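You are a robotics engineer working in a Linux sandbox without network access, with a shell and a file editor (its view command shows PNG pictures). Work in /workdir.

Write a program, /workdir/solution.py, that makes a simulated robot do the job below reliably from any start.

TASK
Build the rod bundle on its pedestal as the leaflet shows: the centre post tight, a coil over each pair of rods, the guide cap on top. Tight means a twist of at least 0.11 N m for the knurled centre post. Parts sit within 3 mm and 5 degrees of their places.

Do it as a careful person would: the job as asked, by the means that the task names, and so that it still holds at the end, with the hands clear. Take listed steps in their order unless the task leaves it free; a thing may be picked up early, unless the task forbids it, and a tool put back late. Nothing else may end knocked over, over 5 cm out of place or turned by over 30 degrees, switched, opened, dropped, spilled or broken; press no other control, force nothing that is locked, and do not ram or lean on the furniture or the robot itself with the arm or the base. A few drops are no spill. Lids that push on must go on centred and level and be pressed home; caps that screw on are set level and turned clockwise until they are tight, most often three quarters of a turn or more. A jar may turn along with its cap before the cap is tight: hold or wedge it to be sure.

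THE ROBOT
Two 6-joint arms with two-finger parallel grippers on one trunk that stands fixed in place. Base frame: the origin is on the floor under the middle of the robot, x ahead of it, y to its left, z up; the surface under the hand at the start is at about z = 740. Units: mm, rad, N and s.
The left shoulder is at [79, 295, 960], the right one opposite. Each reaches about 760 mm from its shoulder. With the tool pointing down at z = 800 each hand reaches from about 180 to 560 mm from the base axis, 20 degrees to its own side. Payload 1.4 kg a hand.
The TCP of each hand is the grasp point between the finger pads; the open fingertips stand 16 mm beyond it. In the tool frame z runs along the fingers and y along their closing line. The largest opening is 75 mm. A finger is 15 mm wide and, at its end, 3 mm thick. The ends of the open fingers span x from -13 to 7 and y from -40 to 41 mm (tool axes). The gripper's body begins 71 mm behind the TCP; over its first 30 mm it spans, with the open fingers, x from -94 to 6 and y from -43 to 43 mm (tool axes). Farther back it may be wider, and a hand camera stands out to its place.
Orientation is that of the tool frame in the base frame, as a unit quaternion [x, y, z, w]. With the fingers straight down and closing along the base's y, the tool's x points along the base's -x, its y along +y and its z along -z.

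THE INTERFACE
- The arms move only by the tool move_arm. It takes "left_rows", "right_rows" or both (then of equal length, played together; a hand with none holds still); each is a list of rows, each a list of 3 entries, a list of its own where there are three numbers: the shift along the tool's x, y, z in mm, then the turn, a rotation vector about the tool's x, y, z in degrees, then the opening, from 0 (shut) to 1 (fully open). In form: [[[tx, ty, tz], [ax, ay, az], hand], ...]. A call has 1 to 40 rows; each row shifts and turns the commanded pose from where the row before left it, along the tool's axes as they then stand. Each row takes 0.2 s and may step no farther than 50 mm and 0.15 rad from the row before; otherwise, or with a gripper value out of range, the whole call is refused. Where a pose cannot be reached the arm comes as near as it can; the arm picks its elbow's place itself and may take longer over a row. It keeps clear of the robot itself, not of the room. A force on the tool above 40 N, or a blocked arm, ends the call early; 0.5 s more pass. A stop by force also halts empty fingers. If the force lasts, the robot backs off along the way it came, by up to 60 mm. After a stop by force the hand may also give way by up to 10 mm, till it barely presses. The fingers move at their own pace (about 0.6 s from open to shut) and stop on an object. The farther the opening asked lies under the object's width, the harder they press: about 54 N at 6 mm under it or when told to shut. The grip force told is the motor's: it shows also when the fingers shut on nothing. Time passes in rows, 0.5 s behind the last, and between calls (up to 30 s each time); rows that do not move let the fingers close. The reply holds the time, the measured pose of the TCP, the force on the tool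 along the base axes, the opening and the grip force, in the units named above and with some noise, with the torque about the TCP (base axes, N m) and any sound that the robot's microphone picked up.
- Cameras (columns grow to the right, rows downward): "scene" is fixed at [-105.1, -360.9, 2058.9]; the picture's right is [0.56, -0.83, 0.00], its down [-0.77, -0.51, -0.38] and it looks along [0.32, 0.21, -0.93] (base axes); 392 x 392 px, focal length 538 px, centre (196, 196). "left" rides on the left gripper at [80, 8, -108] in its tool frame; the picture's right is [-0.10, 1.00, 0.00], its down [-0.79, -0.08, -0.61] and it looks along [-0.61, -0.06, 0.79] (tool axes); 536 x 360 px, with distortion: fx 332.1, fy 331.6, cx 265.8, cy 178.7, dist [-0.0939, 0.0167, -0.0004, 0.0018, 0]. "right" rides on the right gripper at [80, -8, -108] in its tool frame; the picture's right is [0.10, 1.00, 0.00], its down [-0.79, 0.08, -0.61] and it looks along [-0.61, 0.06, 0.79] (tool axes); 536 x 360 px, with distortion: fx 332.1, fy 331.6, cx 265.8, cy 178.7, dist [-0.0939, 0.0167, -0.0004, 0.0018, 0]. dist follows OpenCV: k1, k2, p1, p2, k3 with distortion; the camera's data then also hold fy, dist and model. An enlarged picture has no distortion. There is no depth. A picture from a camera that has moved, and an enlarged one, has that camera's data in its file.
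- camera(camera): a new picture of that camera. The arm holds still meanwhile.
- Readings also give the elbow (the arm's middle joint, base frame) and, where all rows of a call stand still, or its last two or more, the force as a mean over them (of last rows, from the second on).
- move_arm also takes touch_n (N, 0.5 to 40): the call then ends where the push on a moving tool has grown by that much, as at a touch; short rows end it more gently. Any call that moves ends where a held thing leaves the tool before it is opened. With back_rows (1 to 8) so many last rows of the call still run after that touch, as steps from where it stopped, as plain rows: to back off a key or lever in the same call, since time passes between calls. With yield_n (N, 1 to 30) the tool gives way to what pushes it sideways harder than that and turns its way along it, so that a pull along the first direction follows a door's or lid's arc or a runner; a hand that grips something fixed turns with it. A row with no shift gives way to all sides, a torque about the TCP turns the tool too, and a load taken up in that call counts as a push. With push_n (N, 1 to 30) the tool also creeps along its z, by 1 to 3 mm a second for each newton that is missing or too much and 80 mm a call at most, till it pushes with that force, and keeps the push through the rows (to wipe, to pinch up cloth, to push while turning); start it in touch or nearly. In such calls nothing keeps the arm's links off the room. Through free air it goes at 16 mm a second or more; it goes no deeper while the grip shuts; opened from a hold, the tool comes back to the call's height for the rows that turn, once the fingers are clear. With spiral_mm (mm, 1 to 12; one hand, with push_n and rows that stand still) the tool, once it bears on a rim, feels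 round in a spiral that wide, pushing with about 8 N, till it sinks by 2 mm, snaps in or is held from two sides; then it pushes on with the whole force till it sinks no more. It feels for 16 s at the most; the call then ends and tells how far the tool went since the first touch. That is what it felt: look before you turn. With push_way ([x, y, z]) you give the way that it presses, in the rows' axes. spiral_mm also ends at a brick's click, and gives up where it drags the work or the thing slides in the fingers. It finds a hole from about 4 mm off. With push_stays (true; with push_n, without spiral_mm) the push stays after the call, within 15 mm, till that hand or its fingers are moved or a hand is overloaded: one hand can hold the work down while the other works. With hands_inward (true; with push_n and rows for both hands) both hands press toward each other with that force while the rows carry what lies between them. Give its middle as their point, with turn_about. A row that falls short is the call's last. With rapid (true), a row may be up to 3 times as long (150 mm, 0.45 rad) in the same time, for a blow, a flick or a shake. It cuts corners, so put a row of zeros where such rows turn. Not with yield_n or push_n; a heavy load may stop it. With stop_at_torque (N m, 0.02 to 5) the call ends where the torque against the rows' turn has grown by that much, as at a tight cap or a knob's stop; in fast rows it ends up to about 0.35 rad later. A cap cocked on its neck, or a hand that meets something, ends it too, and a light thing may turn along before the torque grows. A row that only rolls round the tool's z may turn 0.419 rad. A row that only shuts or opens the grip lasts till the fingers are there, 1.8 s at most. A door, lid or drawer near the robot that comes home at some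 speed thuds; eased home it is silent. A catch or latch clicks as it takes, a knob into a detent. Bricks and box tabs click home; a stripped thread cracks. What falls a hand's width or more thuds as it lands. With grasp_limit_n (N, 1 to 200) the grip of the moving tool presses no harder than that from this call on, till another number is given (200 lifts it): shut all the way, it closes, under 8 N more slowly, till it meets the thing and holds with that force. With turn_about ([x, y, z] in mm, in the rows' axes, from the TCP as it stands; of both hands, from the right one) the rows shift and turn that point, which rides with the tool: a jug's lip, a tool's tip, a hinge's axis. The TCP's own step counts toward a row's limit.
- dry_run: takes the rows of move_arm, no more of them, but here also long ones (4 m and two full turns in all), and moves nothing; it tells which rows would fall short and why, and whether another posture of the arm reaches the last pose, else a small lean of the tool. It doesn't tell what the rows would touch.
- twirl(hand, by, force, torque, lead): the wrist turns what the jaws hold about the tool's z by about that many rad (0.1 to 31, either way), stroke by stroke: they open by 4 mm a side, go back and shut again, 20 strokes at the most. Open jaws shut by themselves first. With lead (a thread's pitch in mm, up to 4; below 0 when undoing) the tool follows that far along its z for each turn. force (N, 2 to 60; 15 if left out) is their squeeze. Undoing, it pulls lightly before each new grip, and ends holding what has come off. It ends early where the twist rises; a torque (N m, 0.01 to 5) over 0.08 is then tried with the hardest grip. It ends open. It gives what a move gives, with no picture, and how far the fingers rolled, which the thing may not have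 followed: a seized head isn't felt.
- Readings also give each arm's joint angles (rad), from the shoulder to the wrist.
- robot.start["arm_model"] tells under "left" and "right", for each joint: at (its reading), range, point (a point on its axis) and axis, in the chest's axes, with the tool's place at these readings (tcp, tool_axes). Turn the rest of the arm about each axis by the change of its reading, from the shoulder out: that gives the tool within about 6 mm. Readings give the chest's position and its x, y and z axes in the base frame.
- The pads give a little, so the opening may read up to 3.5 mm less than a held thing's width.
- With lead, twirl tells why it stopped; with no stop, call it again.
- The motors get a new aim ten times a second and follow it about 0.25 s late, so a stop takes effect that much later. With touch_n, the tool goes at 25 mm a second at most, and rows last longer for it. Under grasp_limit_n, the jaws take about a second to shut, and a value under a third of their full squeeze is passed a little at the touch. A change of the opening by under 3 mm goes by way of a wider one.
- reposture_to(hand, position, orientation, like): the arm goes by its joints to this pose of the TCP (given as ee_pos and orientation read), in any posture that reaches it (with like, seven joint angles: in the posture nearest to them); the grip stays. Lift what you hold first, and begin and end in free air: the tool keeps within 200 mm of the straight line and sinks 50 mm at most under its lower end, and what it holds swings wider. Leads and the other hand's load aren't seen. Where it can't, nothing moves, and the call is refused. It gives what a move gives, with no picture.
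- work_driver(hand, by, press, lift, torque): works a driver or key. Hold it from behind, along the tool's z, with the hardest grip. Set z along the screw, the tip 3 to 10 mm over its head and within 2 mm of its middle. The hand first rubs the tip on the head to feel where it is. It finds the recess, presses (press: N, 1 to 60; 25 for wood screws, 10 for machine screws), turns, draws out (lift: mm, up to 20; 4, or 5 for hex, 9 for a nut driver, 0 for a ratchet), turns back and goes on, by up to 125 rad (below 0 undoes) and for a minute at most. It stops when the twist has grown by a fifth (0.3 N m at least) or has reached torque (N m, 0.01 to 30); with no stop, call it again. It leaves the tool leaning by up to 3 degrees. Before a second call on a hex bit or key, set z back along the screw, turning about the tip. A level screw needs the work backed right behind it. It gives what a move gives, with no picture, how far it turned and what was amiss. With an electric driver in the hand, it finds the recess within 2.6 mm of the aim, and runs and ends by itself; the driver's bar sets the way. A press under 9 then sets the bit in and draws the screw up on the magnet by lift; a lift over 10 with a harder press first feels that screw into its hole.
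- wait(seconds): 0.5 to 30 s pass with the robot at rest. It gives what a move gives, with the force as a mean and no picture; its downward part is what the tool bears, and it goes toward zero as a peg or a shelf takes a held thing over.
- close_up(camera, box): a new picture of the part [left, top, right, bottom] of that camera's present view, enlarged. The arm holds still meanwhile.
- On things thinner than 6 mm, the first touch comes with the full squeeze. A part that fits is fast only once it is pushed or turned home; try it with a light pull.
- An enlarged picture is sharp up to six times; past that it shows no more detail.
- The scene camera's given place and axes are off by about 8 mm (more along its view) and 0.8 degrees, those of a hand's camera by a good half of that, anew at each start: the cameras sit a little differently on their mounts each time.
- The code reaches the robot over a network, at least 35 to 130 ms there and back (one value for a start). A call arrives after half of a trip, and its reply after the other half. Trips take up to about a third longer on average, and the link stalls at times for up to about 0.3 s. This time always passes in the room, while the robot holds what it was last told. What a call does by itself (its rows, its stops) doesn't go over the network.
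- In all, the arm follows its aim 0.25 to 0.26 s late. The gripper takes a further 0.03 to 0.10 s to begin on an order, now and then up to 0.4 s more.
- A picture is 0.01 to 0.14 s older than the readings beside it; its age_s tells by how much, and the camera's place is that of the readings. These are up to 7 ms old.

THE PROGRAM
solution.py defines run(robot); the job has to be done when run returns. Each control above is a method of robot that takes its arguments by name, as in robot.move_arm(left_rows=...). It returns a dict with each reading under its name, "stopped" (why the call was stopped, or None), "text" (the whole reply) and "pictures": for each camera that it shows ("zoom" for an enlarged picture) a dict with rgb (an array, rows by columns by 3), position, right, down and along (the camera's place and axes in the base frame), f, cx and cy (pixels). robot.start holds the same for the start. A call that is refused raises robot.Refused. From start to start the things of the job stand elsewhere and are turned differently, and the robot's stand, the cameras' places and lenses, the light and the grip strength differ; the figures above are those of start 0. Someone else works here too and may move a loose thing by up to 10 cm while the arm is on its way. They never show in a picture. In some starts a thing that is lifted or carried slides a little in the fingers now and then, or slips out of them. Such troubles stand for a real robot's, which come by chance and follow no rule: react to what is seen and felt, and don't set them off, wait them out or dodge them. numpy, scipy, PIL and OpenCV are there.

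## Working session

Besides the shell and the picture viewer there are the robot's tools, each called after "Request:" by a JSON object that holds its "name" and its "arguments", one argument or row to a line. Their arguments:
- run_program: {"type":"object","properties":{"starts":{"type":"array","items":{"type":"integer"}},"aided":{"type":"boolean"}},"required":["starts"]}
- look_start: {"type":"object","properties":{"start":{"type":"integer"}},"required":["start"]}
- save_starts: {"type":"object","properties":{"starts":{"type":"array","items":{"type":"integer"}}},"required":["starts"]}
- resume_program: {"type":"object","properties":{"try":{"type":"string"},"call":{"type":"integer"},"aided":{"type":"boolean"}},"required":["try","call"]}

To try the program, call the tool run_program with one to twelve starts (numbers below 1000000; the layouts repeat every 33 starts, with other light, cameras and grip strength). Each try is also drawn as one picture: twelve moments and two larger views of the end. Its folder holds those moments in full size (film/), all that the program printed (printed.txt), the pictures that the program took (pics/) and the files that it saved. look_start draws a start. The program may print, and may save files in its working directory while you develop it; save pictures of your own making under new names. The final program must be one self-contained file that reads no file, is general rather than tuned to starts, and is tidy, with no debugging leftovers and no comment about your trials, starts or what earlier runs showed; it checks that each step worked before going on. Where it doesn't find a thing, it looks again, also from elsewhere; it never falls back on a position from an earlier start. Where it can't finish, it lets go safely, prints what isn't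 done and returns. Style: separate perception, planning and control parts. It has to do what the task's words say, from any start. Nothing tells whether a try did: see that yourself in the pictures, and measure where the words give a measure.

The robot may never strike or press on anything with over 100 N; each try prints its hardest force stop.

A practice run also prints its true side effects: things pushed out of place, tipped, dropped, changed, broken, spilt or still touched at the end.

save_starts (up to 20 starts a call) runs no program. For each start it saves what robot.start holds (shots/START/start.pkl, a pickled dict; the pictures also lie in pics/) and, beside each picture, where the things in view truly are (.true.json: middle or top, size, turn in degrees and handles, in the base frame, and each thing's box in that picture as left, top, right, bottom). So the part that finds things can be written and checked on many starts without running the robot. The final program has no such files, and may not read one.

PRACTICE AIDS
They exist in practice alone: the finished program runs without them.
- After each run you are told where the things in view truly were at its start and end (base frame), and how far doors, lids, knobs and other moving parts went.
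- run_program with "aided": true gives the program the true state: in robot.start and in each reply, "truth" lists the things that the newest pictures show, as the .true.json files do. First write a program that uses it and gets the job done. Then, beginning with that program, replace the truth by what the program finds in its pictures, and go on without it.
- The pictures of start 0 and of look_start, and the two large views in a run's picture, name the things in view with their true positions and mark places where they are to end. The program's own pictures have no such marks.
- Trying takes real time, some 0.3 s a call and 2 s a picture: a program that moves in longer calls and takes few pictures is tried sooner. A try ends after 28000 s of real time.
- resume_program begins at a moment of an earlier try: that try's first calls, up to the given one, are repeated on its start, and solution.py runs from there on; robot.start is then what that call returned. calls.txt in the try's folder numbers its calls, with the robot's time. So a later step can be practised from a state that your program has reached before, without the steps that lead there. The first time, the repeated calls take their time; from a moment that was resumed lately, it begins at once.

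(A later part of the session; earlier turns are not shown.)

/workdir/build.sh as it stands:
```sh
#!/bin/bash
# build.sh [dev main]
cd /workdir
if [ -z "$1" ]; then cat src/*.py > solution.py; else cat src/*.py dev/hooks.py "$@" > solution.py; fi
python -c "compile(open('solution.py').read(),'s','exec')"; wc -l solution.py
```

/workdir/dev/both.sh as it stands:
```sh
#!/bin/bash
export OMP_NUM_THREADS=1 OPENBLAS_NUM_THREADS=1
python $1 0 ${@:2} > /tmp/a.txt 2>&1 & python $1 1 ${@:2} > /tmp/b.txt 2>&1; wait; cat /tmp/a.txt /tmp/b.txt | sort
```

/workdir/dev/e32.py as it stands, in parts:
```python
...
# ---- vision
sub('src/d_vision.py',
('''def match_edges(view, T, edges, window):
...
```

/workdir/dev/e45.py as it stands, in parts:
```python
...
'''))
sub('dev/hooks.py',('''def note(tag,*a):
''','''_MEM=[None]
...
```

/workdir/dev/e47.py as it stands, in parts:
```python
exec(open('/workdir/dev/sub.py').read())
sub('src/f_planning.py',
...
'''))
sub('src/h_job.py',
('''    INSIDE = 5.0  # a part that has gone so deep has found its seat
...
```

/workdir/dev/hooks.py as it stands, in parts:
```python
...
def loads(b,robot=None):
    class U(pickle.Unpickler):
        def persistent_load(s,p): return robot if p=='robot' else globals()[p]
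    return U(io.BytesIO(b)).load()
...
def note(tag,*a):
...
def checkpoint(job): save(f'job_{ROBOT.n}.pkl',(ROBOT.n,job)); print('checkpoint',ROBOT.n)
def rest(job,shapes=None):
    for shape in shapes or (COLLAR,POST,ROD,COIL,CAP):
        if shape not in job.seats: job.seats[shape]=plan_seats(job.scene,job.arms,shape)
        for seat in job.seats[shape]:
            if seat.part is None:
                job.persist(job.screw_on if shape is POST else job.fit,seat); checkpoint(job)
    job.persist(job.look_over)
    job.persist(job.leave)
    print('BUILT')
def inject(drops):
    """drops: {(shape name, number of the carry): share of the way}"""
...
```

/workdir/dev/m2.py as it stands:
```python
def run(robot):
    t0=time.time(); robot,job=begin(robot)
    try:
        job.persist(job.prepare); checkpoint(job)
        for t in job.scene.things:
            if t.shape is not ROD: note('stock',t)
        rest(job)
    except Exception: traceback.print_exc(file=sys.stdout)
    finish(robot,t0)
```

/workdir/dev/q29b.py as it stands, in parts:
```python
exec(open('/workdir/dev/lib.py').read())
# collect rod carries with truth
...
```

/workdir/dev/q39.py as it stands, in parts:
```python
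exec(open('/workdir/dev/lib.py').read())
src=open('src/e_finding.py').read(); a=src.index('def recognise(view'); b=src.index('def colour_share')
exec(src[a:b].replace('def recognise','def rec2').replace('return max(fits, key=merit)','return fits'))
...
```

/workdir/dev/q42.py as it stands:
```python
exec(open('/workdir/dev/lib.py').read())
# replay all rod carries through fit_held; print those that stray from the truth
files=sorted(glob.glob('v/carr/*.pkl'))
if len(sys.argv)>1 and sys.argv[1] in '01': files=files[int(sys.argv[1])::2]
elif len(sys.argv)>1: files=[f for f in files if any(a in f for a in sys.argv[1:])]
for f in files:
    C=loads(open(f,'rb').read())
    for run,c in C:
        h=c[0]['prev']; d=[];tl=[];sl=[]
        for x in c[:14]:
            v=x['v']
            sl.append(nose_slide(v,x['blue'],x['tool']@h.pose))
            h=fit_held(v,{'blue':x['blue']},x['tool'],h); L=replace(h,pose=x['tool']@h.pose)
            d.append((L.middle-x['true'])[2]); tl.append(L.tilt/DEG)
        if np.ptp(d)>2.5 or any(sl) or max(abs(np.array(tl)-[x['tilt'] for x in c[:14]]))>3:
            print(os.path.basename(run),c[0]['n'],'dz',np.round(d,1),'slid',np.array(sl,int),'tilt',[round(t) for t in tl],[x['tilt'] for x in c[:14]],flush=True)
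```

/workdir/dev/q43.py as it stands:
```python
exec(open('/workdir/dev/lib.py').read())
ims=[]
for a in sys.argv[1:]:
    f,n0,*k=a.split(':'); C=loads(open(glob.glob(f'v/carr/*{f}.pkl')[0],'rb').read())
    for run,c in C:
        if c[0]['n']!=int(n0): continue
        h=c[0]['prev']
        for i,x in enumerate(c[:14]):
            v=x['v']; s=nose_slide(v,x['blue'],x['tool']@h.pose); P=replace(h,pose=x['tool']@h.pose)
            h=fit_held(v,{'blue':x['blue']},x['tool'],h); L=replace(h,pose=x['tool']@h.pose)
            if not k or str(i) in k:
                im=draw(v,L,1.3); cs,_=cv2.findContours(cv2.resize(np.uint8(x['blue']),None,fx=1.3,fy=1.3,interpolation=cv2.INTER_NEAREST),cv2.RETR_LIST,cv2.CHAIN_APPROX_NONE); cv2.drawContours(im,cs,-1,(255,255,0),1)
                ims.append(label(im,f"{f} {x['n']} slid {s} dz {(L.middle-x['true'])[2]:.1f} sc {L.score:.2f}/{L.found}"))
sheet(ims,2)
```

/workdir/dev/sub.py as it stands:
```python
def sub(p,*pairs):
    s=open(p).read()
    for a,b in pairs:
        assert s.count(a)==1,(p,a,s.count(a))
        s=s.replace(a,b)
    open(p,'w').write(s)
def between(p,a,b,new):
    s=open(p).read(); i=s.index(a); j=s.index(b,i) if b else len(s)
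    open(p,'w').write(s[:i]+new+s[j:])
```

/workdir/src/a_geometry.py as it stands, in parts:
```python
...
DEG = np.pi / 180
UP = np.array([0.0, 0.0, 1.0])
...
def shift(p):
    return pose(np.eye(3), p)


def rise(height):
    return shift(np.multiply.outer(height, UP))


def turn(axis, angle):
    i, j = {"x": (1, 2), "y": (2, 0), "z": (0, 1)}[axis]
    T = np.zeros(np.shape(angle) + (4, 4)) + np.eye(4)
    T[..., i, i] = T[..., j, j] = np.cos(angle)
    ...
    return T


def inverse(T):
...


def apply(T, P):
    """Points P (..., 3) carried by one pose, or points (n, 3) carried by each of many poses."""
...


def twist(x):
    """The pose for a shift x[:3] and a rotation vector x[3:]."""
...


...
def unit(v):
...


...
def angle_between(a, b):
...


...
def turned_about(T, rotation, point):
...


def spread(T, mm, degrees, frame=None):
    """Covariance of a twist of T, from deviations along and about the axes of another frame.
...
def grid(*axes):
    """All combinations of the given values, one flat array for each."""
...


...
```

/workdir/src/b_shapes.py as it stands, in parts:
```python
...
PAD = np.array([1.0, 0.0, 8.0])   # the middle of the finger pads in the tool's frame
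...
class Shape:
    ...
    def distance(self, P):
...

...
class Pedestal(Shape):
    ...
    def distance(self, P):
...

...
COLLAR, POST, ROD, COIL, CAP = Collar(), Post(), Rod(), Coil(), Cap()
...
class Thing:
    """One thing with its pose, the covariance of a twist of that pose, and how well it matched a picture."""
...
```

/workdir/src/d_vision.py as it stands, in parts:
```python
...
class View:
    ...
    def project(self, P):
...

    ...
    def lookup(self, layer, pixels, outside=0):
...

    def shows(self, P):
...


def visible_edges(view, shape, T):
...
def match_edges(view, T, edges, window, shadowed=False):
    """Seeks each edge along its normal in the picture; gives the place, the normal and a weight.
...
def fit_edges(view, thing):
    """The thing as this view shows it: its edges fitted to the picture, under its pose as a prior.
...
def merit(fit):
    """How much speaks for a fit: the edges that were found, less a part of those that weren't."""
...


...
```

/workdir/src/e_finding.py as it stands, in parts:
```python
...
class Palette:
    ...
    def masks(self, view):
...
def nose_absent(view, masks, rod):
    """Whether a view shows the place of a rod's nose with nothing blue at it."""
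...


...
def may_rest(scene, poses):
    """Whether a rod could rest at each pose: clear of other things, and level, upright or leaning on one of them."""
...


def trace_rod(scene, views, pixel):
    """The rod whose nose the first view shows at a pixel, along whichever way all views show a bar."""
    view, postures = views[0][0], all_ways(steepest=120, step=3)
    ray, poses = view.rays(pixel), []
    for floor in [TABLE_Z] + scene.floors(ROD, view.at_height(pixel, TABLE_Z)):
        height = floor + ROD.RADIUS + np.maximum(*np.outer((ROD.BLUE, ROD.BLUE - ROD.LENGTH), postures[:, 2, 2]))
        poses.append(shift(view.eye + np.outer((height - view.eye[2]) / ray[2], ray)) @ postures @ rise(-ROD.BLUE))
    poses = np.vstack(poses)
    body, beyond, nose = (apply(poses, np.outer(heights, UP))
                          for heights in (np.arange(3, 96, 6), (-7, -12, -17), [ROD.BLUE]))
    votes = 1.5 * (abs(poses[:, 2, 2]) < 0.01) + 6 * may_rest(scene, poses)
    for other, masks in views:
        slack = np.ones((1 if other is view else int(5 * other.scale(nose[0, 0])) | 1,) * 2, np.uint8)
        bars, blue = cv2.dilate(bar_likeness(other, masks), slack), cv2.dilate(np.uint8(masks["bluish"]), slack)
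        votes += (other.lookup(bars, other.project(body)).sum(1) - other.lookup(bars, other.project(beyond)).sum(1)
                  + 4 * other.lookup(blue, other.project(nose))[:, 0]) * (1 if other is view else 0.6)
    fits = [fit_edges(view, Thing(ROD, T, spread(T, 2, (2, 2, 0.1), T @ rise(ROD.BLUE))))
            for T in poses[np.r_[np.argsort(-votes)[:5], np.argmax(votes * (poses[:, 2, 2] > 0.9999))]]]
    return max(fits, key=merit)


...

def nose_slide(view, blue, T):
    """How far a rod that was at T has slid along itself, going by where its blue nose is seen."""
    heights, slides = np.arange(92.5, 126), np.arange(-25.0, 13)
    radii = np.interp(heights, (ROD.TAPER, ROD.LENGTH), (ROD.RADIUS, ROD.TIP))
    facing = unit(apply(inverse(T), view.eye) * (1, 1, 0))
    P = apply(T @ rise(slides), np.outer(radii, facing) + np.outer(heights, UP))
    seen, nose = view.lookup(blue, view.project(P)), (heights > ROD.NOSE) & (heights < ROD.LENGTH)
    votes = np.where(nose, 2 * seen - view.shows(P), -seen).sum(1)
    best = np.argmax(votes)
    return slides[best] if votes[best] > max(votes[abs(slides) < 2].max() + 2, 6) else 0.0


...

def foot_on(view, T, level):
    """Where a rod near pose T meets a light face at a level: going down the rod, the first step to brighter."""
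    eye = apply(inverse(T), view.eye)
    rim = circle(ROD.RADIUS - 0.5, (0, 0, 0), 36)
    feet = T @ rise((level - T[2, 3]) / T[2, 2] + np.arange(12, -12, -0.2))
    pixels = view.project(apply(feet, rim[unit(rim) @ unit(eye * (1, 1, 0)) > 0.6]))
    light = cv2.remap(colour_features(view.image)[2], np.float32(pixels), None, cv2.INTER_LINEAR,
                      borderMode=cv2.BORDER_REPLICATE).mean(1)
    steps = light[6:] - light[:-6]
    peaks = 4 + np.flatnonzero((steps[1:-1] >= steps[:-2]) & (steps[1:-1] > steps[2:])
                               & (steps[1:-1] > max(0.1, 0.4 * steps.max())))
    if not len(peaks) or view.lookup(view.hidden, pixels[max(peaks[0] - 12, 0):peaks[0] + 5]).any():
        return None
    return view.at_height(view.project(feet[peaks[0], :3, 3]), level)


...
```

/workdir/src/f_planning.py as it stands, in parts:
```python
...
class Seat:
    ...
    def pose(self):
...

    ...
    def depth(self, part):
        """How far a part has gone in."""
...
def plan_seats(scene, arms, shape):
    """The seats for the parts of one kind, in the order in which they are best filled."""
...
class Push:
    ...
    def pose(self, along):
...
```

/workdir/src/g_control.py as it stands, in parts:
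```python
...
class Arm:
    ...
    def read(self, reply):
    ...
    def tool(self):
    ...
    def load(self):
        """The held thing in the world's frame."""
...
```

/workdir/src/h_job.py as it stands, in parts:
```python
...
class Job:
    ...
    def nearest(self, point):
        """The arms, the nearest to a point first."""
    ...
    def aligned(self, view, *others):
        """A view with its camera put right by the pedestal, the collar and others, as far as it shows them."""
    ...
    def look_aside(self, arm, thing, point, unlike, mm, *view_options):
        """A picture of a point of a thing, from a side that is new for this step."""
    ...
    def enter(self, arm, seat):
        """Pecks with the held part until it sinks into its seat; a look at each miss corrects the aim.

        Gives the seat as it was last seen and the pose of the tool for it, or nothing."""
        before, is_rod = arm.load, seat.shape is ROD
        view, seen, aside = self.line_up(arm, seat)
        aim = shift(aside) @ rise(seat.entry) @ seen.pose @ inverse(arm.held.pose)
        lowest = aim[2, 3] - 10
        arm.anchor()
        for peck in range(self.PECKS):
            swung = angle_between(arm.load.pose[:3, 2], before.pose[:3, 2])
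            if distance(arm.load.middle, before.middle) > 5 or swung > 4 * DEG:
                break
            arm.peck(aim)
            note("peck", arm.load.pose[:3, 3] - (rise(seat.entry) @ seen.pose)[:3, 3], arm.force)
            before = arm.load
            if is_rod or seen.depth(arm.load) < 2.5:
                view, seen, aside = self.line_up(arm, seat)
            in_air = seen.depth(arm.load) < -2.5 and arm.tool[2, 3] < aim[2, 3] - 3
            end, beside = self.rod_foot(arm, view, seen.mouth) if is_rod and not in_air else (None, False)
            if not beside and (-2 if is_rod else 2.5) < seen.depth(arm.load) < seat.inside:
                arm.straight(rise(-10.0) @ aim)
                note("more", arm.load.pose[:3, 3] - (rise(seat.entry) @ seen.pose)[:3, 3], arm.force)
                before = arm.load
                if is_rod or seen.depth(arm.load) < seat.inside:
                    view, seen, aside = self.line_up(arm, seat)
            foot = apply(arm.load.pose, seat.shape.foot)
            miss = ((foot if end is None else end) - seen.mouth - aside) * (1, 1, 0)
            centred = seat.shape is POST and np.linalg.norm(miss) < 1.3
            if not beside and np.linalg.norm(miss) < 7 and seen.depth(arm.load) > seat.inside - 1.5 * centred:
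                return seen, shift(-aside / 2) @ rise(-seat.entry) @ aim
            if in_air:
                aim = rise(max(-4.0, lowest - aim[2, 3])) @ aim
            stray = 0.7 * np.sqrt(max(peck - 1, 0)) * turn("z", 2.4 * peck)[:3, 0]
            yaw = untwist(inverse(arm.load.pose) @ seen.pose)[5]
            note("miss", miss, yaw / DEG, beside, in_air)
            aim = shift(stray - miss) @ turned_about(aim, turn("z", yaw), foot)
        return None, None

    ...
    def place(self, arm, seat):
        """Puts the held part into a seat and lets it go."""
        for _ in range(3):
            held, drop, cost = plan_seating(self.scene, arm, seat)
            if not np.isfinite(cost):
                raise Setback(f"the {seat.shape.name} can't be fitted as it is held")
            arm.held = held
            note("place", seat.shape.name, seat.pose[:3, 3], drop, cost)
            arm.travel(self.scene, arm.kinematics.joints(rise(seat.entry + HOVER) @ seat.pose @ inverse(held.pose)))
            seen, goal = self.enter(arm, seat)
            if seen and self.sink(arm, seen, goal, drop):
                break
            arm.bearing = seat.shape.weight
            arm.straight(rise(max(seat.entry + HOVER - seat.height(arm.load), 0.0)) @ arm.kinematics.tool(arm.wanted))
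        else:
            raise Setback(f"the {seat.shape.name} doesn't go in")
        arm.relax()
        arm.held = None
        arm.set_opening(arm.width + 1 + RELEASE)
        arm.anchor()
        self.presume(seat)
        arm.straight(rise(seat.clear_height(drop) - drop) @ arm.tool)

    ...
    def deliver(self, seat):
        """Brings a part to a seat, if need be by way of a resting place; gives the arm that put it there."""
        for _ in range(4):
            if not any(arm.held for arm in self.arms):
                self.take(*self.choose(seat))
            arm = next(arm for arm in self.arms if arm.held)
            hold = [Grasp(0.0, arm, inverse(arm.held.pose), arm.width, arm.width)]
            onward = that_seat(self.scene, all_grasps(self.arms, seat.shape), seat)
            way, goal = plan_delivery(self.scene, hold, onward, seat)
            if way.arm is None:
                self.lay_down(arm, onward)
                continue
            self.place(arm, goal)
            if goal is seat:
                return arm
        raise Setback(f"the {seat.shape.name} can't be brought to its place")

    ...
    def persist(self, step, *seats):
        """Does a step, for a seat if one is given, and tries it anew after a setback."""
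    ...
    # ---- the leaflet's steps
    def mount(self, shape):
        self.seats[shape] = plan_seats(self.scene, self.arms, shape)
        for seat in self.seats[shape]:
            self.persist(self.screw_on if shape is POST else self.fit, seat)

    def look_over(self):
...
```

```bash
cd /workdir && cat > /tmp/ed1.py <<'EOF'
exec(open('/workdir/dev/sub.py').read())
E='src/e_finding.py'; H='src/h_job.py'; V='src/d_vision.py'
between(E,'def nose_slide(','def foot_on(','''def nose_slide(view, masks, T):
    """How far a rod that was at T has slid along itself, going by where its blue nose is seen."""
    heights, slides = np.arange(92.5, 126), np.arange(-25.0, 13)
    radii = np.interp(heights, (ROD.TAPER, ROD.LENGTH), (ROD.RADIUS, ROD.TIP))
    facing = unit(apply(inverse(T), view.eye) * (1, 1, 0))
    P = apply(T @ rise(slides), np.outer(radii, facing) + np.outer(heights, UP))
    shown = view.shows(P)
    for rod in [thing for thing in view.blockers if thing.shape is ROD]:
        for point in apply(rod.pose, np.outer(ROD.BLUE + np.array([-6, 0, 6]), UP)):
            shown &= np.linalg.norm(np.cross(unit(P - view.eye), point - view.eye), axis=-1) > 5.5
    bluish, blue = (shown & view.lookup(masks[colour], view.project(P), False) for colour in ("bluish", "blue"))
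    votes = np.select([heights < ROD.NOSE, heights < ROD.LENGTH], [-1 * bluish, 1 * blue + bluish - shown],
                      -0.5 * blue).sum(1)
    best = np.argmax(votes)
    return slides[best] if votes[best] > max(votes[abs(slides) < 3].max() + 2, 6) else 0.0


def foot_support(view, rod):
    """How many more of the edges around a rod's lower end are seen at their places than are not."""
    edges = visible_edges(view, ROD, rod.pose)
    edges = edges[edges[:, 2] < 1]
    if not len(edges):
        return 0
    found, normal, weight = match_edges(view, rod.pose, edges, 2)
    error = ((found - view.project(apply(rod.pose, edges[:, :3]))) * normal).sum(1)
    return 2 * ((weight > 0.3) & (abs(error) < 1.2)).sum() - len(edges)


def fit_held(view, masks, tool, held):
    """The part in a hand, in the tool's frame.  Where it isn't as before, it is sought slid and swung.

    The camera sees a rod's swing from the front, so that only its lower end can tell of one."""
    T, is_rod = tool @ held.pose, held.shape is ROD
    loose = spread(T, (2, 0.5, 2), (1, 4, 3), tool @ shift(PAD))
    slid = nose_slide(view, masks, T) if is_rod else 0.0
    near = held.cov + loose / 50 + spread(T, (0, 0, min(abs(slid), 3)), 0, T)
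    starts = T @ rise(np.unique([slid] if abs(slid) > 9 else [0, slid / 2, slid]))
    best = max((fit_edges(view, Thing(held.shape, start, near)) for start in starts), key=merit)
    T = best.pose if slid else T
    slides = (0,) if is_rod else range(-15, 16, 5)
    for enough, gain, slides, swings in ((0.93, 6, (0,), (0,)), (0.7, 15, slides, range(-30, 31, 6))):
        if best.score < enough:
            pads, axis = apply(tool, PAD), np.r_[0, 0, 0, tool[:3, 1]]
            starts = [turned_about(T @ rise(float(slide)), twist(axis * swing * DEG), pads)
                      for slide, swing in zip(*grid(slides, swings))]
            fit = max((fit_edges(view, Thing(held.shape, start, loose)) for start in starts), key=merit)
            fit = fit_edges(view, Thing(held.shape, fit.pose, loose))
            if (merit(fit) > merit(best) + gain and fit.found > best.found + gain / 2
                    and (not is_rod or foot_support(view, fit) > foot_support(view, best))):
                best = fit
    return replace(best, pose=inverse(tool) @ best.pose)


''')
sub(E,('''def trace_rod(scene, views, pixel):''','''def pierces(scene, poses):
    """Whether a rod at each pose would pass through the pedestal or the collar."""
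    axis = apply(poses, np.outer(np.linspace(5, ROD.LENGTH - 5, 25), UP))
    return np.min([base.distance(axis) for base in scene.bases], axis=(0, -1)) < -1.5


def trace_rod(scene, views, pixel):'''),
('''+ 6 * may_rest(scene, poses)
''','''+ 6 * may_rest(scene, poses) - 30 * pierces(scene, poses)
'''),
('''np.argmax(votes * (poses[:, 2, 2] > 0.9999))]]]
    return max(fits, key=merit)
''','''np.argmax(votes * (poses[:, 2, 2] > 0.9999))]]]
    return max([fit for fit in fits if not pierces(scene, fit.pose)] or [Thing(ROD, fits[0].pose)], key=merit)
'''))
sub(H,('''        before, is_rod = arm.load, seat.shape is ROD
''','''        planned, is_rod = arm.held, seat.shape is ROD
'''),
('''            swung = angle_between(arm.load.pose[:3, 2], before.pose[:3, 2])
            if distance(arm.load.middle, before.middle) > 5 or swung > 4 * DEG:
                break
''','''            swung = angle_between(arm.held.pose[:3, 2], planned.pose[:3, 2])
            if distance(arm.held.middle, planned.middle) > 5 or swung > 5 * DEG:
                break
'''),
('''            before = arm.load
            if is_rod or seen.depth(arm.load) < 2.5:''','''            if is_rod or seen.depth(arm.load) < 2.5:'''),
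('''                before = arm.load
                if is_rod or seen''','''                if is_rod or seen'''),
('''            if not beside and np.linalg.norm(miss) < 7 and seen.depth(arm.load) > seat.inside - 1.5 * centred:
''','''            doubtful = beside or np.linalg.norm(miss) > 7 or distance(arm.held.middle, planned.middle) > 9
            if not doubtful and seen.depth(arm.load) > seat.inside - 1.5 * centred:
'''),
('''        for _ in range(3):
            held, drop, cost''','''        for _ in range(4):
            held, drop, cost'''),
('''    def mount(self, shape):
        self.seats[shape] = plan_seats(self.scene, self.arms, shape)
        for seat in self.seats[shape]:
            self.persist(self.screw_on if shape is POST else self.fit, seat)
''','''    def roll_call(self):
        """The seats of those rods whose noses a look from above doesn't show."""
        collar = self.seats[COLLAR][0].part
        point = apply(collar.pose, UP * (ROD.BLUE - COLLAR.DEPTH))
        arm = self.nearest(point)[0]
        view = self.aligned(self.look_aside(arm, collar, point, (), 220, 0.4))
        note("roll", view, collar)
        return [seat for seat in self.seats[ROD] if nose_absent(view, arm.palette.masks(view), seat.part)]

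    def mount(self, shape):
        self.seats[shape] = plan_seats(self.scene, self.arms, shape)
        for seat in self.seats[shape]:
            self.persist(self.screw_on if shape is POST else self.fit, seat)
        for seat in self.persist(self.roll_call) if shape is ROD else ():
            self.persist(self.fit, seat)
'''))
sub('dev/hooks.py',('''seat); checkpoint(job)
''','''seat); checkpoint(job)
        if shape is ROD and COIL not in job.seats:
            gone=job.persist(job.roll_call); print('ROLL',len(gone))
            for seat in gone: job.persist(job.fit,seat)
'''))
EOF
python /tmp/ed1.py && sed -i "s/{'blue':x\['blue'\]}/x/; s/nose_slide(v,x\['blue'\]/nose_slide(v,x/" dev/q42.py dev/q43.py && dev/both.sh dev/q42.py
```

```text
030_start84 215 dz [-0.6 -1.  -1.5 -0.8 -1.6 -2.5 -2.8 -2.4 -2.9 -3.2 -2.4 -1.2 -2.1 -0.4] slid [0 0 0 0 0 0 0 0 0 0 0 0 0 0] tilt [1, 1, 1, 2, 2, 4, 4, 4, 4, 4, 3, 2, 0, 0] [1, 0, 0, 0, 0, 0, 0, 0, 0, 0, 0, 3, 2, 2]
030_start91 196 dz [3.2 1.1 3.  1.7 1.  2.1] slid [0 0 0 0 0 0] tilt [1, 1, 5, 6, 6, 7] [4, 5, 2, 2, 2, 3]
040_start107 217 dz [-0.5 -1.4 -1.3 -1.5 -0.  -2.3 -1.5 -2.3 -1.9 -1.6 -1.5 -1.5 -1.9 -2.8] slid [0 0 0 0 0 0 0 0 0 0 0 0 0 0] tilt [0, 1, 0, 0, 5, 5, 5, 5, 5, 5, 5, 5, 5, 5] [1, 2, 1, 1, 6, 6, 6, 6, 6, 6, 6, 6, 6, 7]
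040_start111 231 dz [-0.5 -3.  -1.8 -1.2 -1.5] slid [0 0 0 0 0] tilt [1, 32, 35, 0, 0] [1, 1, 34, 0, 1]
041_start101 441 dz [ -0.1 -11.6] slid [0 0] tilt [1, 1] [1, 0]
041_start123 246 dz [-0.6 -1.4 -2.1 -1.7 -3.5 -2.2] slid [0 0 0 0 0 0] tilt [1, 1, 1, 1, 1, 2] [1, 1, 1, 1, 1, 1]
```

```bash
cd /workdir && cat > dev/q44.py <<'EOF'
exec(open('/workdir/dev/lib.py').read())
files=sorted(glob.glob('v/carr/*.pkl'))[int(sys.argv[1])::2]
S={}
for f in files:
    C=loads(open(f,'rb').read())
    for run,c in C:
        x=c[0]; v=x['v']; h0=fit_held(v,x,x['tool'],x['prev']); ref=x['tool']@h0.pose
        for s,a in ((-8,0),(-4,0),(4,0),(8,0),(12,0),(18,0),(0,5),(0,-5),(0,10),(0,-10),(0,25),(0,-25),(6,6)):
            T=turned_about(h0.pose,turn('y',a*DEG),PAD)@rise(float(s))
            h=fit_held(v,x,x['tool'],replace(x['prev'],pose=T)); S.setdefault((s,a),[]).append(apply(inverse(ref),(x['tool']@h.pose)[:3,3]))
for k,e in S.items():
    e=np.array(e); print(k,len(e),'z',np.percentile(abs(e[:,2]),[50,80,90,97,100]).round(1),'xy',np.percentile(np.hypot(e[:,0],e[:,1]),[50,80,90,97,100]).round(1))
EOF
time dev/both.sh dev/q44.py
```

```text
(-4, 0) 49 z [3.1 3.9 4.  4.  4.3] xy [1.2 2.7 3.5 4.4 5. ]
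(-4, 0) 54 z [1.9 3.8 4.  4.8 8.1] xy [1.1 2.4 3.2 4.1 4.2]
(-8, 0) 49 z [ 1.3  8.2  8.5  8.9 10. ] xy [0.6 1.9 3.8 5.2 6.6]
(-8, 0) 54 z [0.3 2.7 8.1 8.8 9.5] xy [0.2 0.6 2.6 6.6 7.4]
(0, -10) 49 z [ 0.8  1.5  1.7  2.2 11.1] xy [ 5.3  9.  11.5 13.2 15.5]
(0, -10) 54 z [ 0.8  1.6  2.2  3.9 11.7] xy [ 4.1 10.1 10.8 14.2 18.1]
(0, -25) 49 z [ 2.6  5.   6.9  9.6 15. ] xy [13.1 24.1 26.1 32.  36.5]
(0, -25) 54 z [ 5.4 11.3 14.6 16.5 19.7] xy [ 9.9 30.  35.4 40.6 41.2]
(0, -5) 49 z [0.5 0.8 1.1 1.4 1.7] xy [1.6 5.3 5.6 5.8 6.8]
(0, -5) 54 z [0.4 0.7 0.8 1.2 1.2] xy [2.9 5.6 6.  6.8 7.7]
(0, 10) 49 z [0.9 1.2 1.5 2.  3.2] xy [13.  16.5 17.8 19.1 20. ]
(0, 10) 54 z [0.7 1.1 1.6 2.1 2.3] xy [13.4 16.7 18.9 22.3 26.1]
(0, 25) 49 z [ 5.6  7.4  7.8  8.6 16. ] xy [27.6 39.  42.1 42.9 44.4]
(0, 25) 54 z [3.1 7.5 8.3 8.9 9. ] xy [21.8 37.6 40.5 43.2 45. ]
(0, 5) 49 z [0.3 0.9 1.1 1.4 1.8] xy [ 7.1 10.6 12.1 12.6 18.1]
(0, 5) 54 z [0.3 0.5 0.9 1.1 9.6] xy [ 7.5 11.4 12.  13.3 14.2]
(12, 0) 49 z [ 0.4 11.3 11.6 12.1 17. ] xy [ 0.2  2.9  4.7  9.6 23.2]
(12, 0) 54 z [ 0.3  4.6 11.1 11.8 12.5] xy [ 0.2  0.6  3.8  8.2 10.3]
(18, 0) 49 z [ 0.4 17.3 17.8 18.  18.2] xy [0.3 1.9 3.2 4.1 4.8]
(18, 0) 54 z [ 0.3  4.9 17.4 17.6 18.8] xy [ 0.2  1.6  3.   4.5 12. ]
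(4, 0) 49 z [1.  3.2 3.4 3.9 4. ] xy [0.7 2.6 3.4 4.2 4.6]
(4, 0) 54 z [0.7 3.3 3.4 3.7 4. ] xy [0.4 1.6 2.4 3.3 4.2]
(6, 6) 49 z [5.4 6.3 6.5 7.5 8.2] xy [ 8.5 10.3 11.8 12.2 12.6]
(6, 6) 54 z [ 0.7  6.3  6.8  7.4 10.1] xy [ 6.9 11.2 11.9 13.2 13.5]
(8, 0) 49 z [ 1.1  7.   7.8  8.1 13.3] xy [ 0.7  3.   6.6  9.3 22.5]
(8, 0) 54 z [0.5 6.7 7.5 8.  8.3] xy [0.2 1.7 4.4 5.9 7.3]
real	1m38.821s
user	2m48.184s
sys	0m0.642s
```

```bash
cd /workdir && sed -e "1a\\
_s=open('src_old12/e_finding.py').read(); exec(_s[_s.index('def nose_slide('):_s.index('def foot_on(')])" dev/q44.py > dev/q44o.py && time dev/both.sh dev/q44o.py
```

```text
(-4, 0) 49 z [2.2 3.8 4.  4.1 4.3] xy [1.1 2.6 3.5 4.4 5. ]
(-4, 0) 54 z [0.7 2.9 3.8 4.4 5.3] xy [0.5 1.3 3.3 4.8 6.4]
(-8, 0) 49 z [ 1.2  8.1  8.5  8.8 10. ] xy [ 0.5  2.7  4.7  6.9 10.5]
(-8, 0) 54 z [0.5 7.5 8.  8.8 9.5] xy [0.2 0.8 5.3 6.7 7.4]
(0, -10) 49 z [ 0.8  1.5  1.8  2.5 11.3] xy [ 5.3  9.  11.5 13.2 15.5]
(0, -10) 54 z [ 0.9  1.7  2.3  3.5 11.7] xy [ 4.7  8.4 10.4 12.5 18.1]
(0, -25) 49 z [ 2.7  5.3  7.4  9.7 15. ] xy [15.9 20.7 24.5 27.1 27.4]
(0, -25) 54 z [ 4.   6.2  8.6 10.9 13.8] xy [12.5 19.1 23.5 29.2 40.1]
(0, -5) 49 z [0.5 0.9 1.1 1.6 4.1] xy [1.3 4.8 5.6 5.8 6.8]
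(0, -5) 54 z [0.4 0.6 0.7 1.1 4.9] xy [2.7 5.6 6.  6.8 7.7]
(0, 10) 49 z [0.9 1.2 1.6 2.7 8.5] xy [14.2 16.6 18.  19.1 20. ]
(0, 10) 54 z [0.6 1.1 1.7 2.1 2.3] xy [13.4 16.7 18.9 22.3 26.1]
(0, 25) 49 z [ 5.3  7.   7.8 10.7 15.3] xy [27.6 38.6 42.  42.9 44.4]
(0, 25) 54 z [3.6 7.8 8.2 8.9 9.3] xy [24.  35.8 41.6 44.5 46.6]
(0, 5) 49 z [0.3 1.  1.2 1.4 1.8] xy [ 7.1 10.6 12.1 12.6 18.1]
(0, 5) 54 z [0.3 0.7 0.9 1.3 9.4] xy [ 6.9 11.4 12.  13.3 14.2]
(12, 0) 49 z [ 0.5 11.3 11.8 13.1 17. ] xy [ 0.3  3.   5.1  9.7 23.2]
(12, 0) 54 z [ 0.3 10.1 11.5 11.8 12.5] xy [ 0.2  2.   6.8  8.7 10.3]
(18, 0) 49 z [ 0.6 17.3 17.8 18.  18.2] xy [0.4 2.  3.3 4.6 5.2]
(18, 0) 54 z [ 0.3 17.2 17.4 17.6 17.7] xy [0.2 2.  3.1 5.8 8.1]
(4, 0) 49 z [0.7 3.1 3.4 3.9 4. ] xy [0.4 2.9 3.4 4.2 4.6]
(4, 0) 54 z [0.6 3.  3.4 3.8 4. ] xy [0.3 1.  2.8 3.5 4.2]
(6, 6) 49 z [5.  6.2 6.4 7.5 8.2] xy [ 9.4 11.8 12.8 14.8 15.6]
(6, 6) 54 z [ 0.9  6.1  6.4  6.9 13.5] xy [ 8.8 11.6 13.1 14.  14.7]
(8, 0) 49 z [ 0.6  6.7  7.7  8.  13.3] xy [ 0.3  3.   6.6  9.3 22.5]
(8, 0) 54 z [0.3 6.3 7.3 7.7 8.3] xy [0.1 1.7 5.5 6.  7.3]
real	1m20.296s
user	2m20.345s
sys	0m0.729s
```

```bash
cd /workdir && ./build.sh dev/m2.py && python -c "import ast;ast.parse(open('solution.py').read())"
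```

```text
3012 solution.py
```

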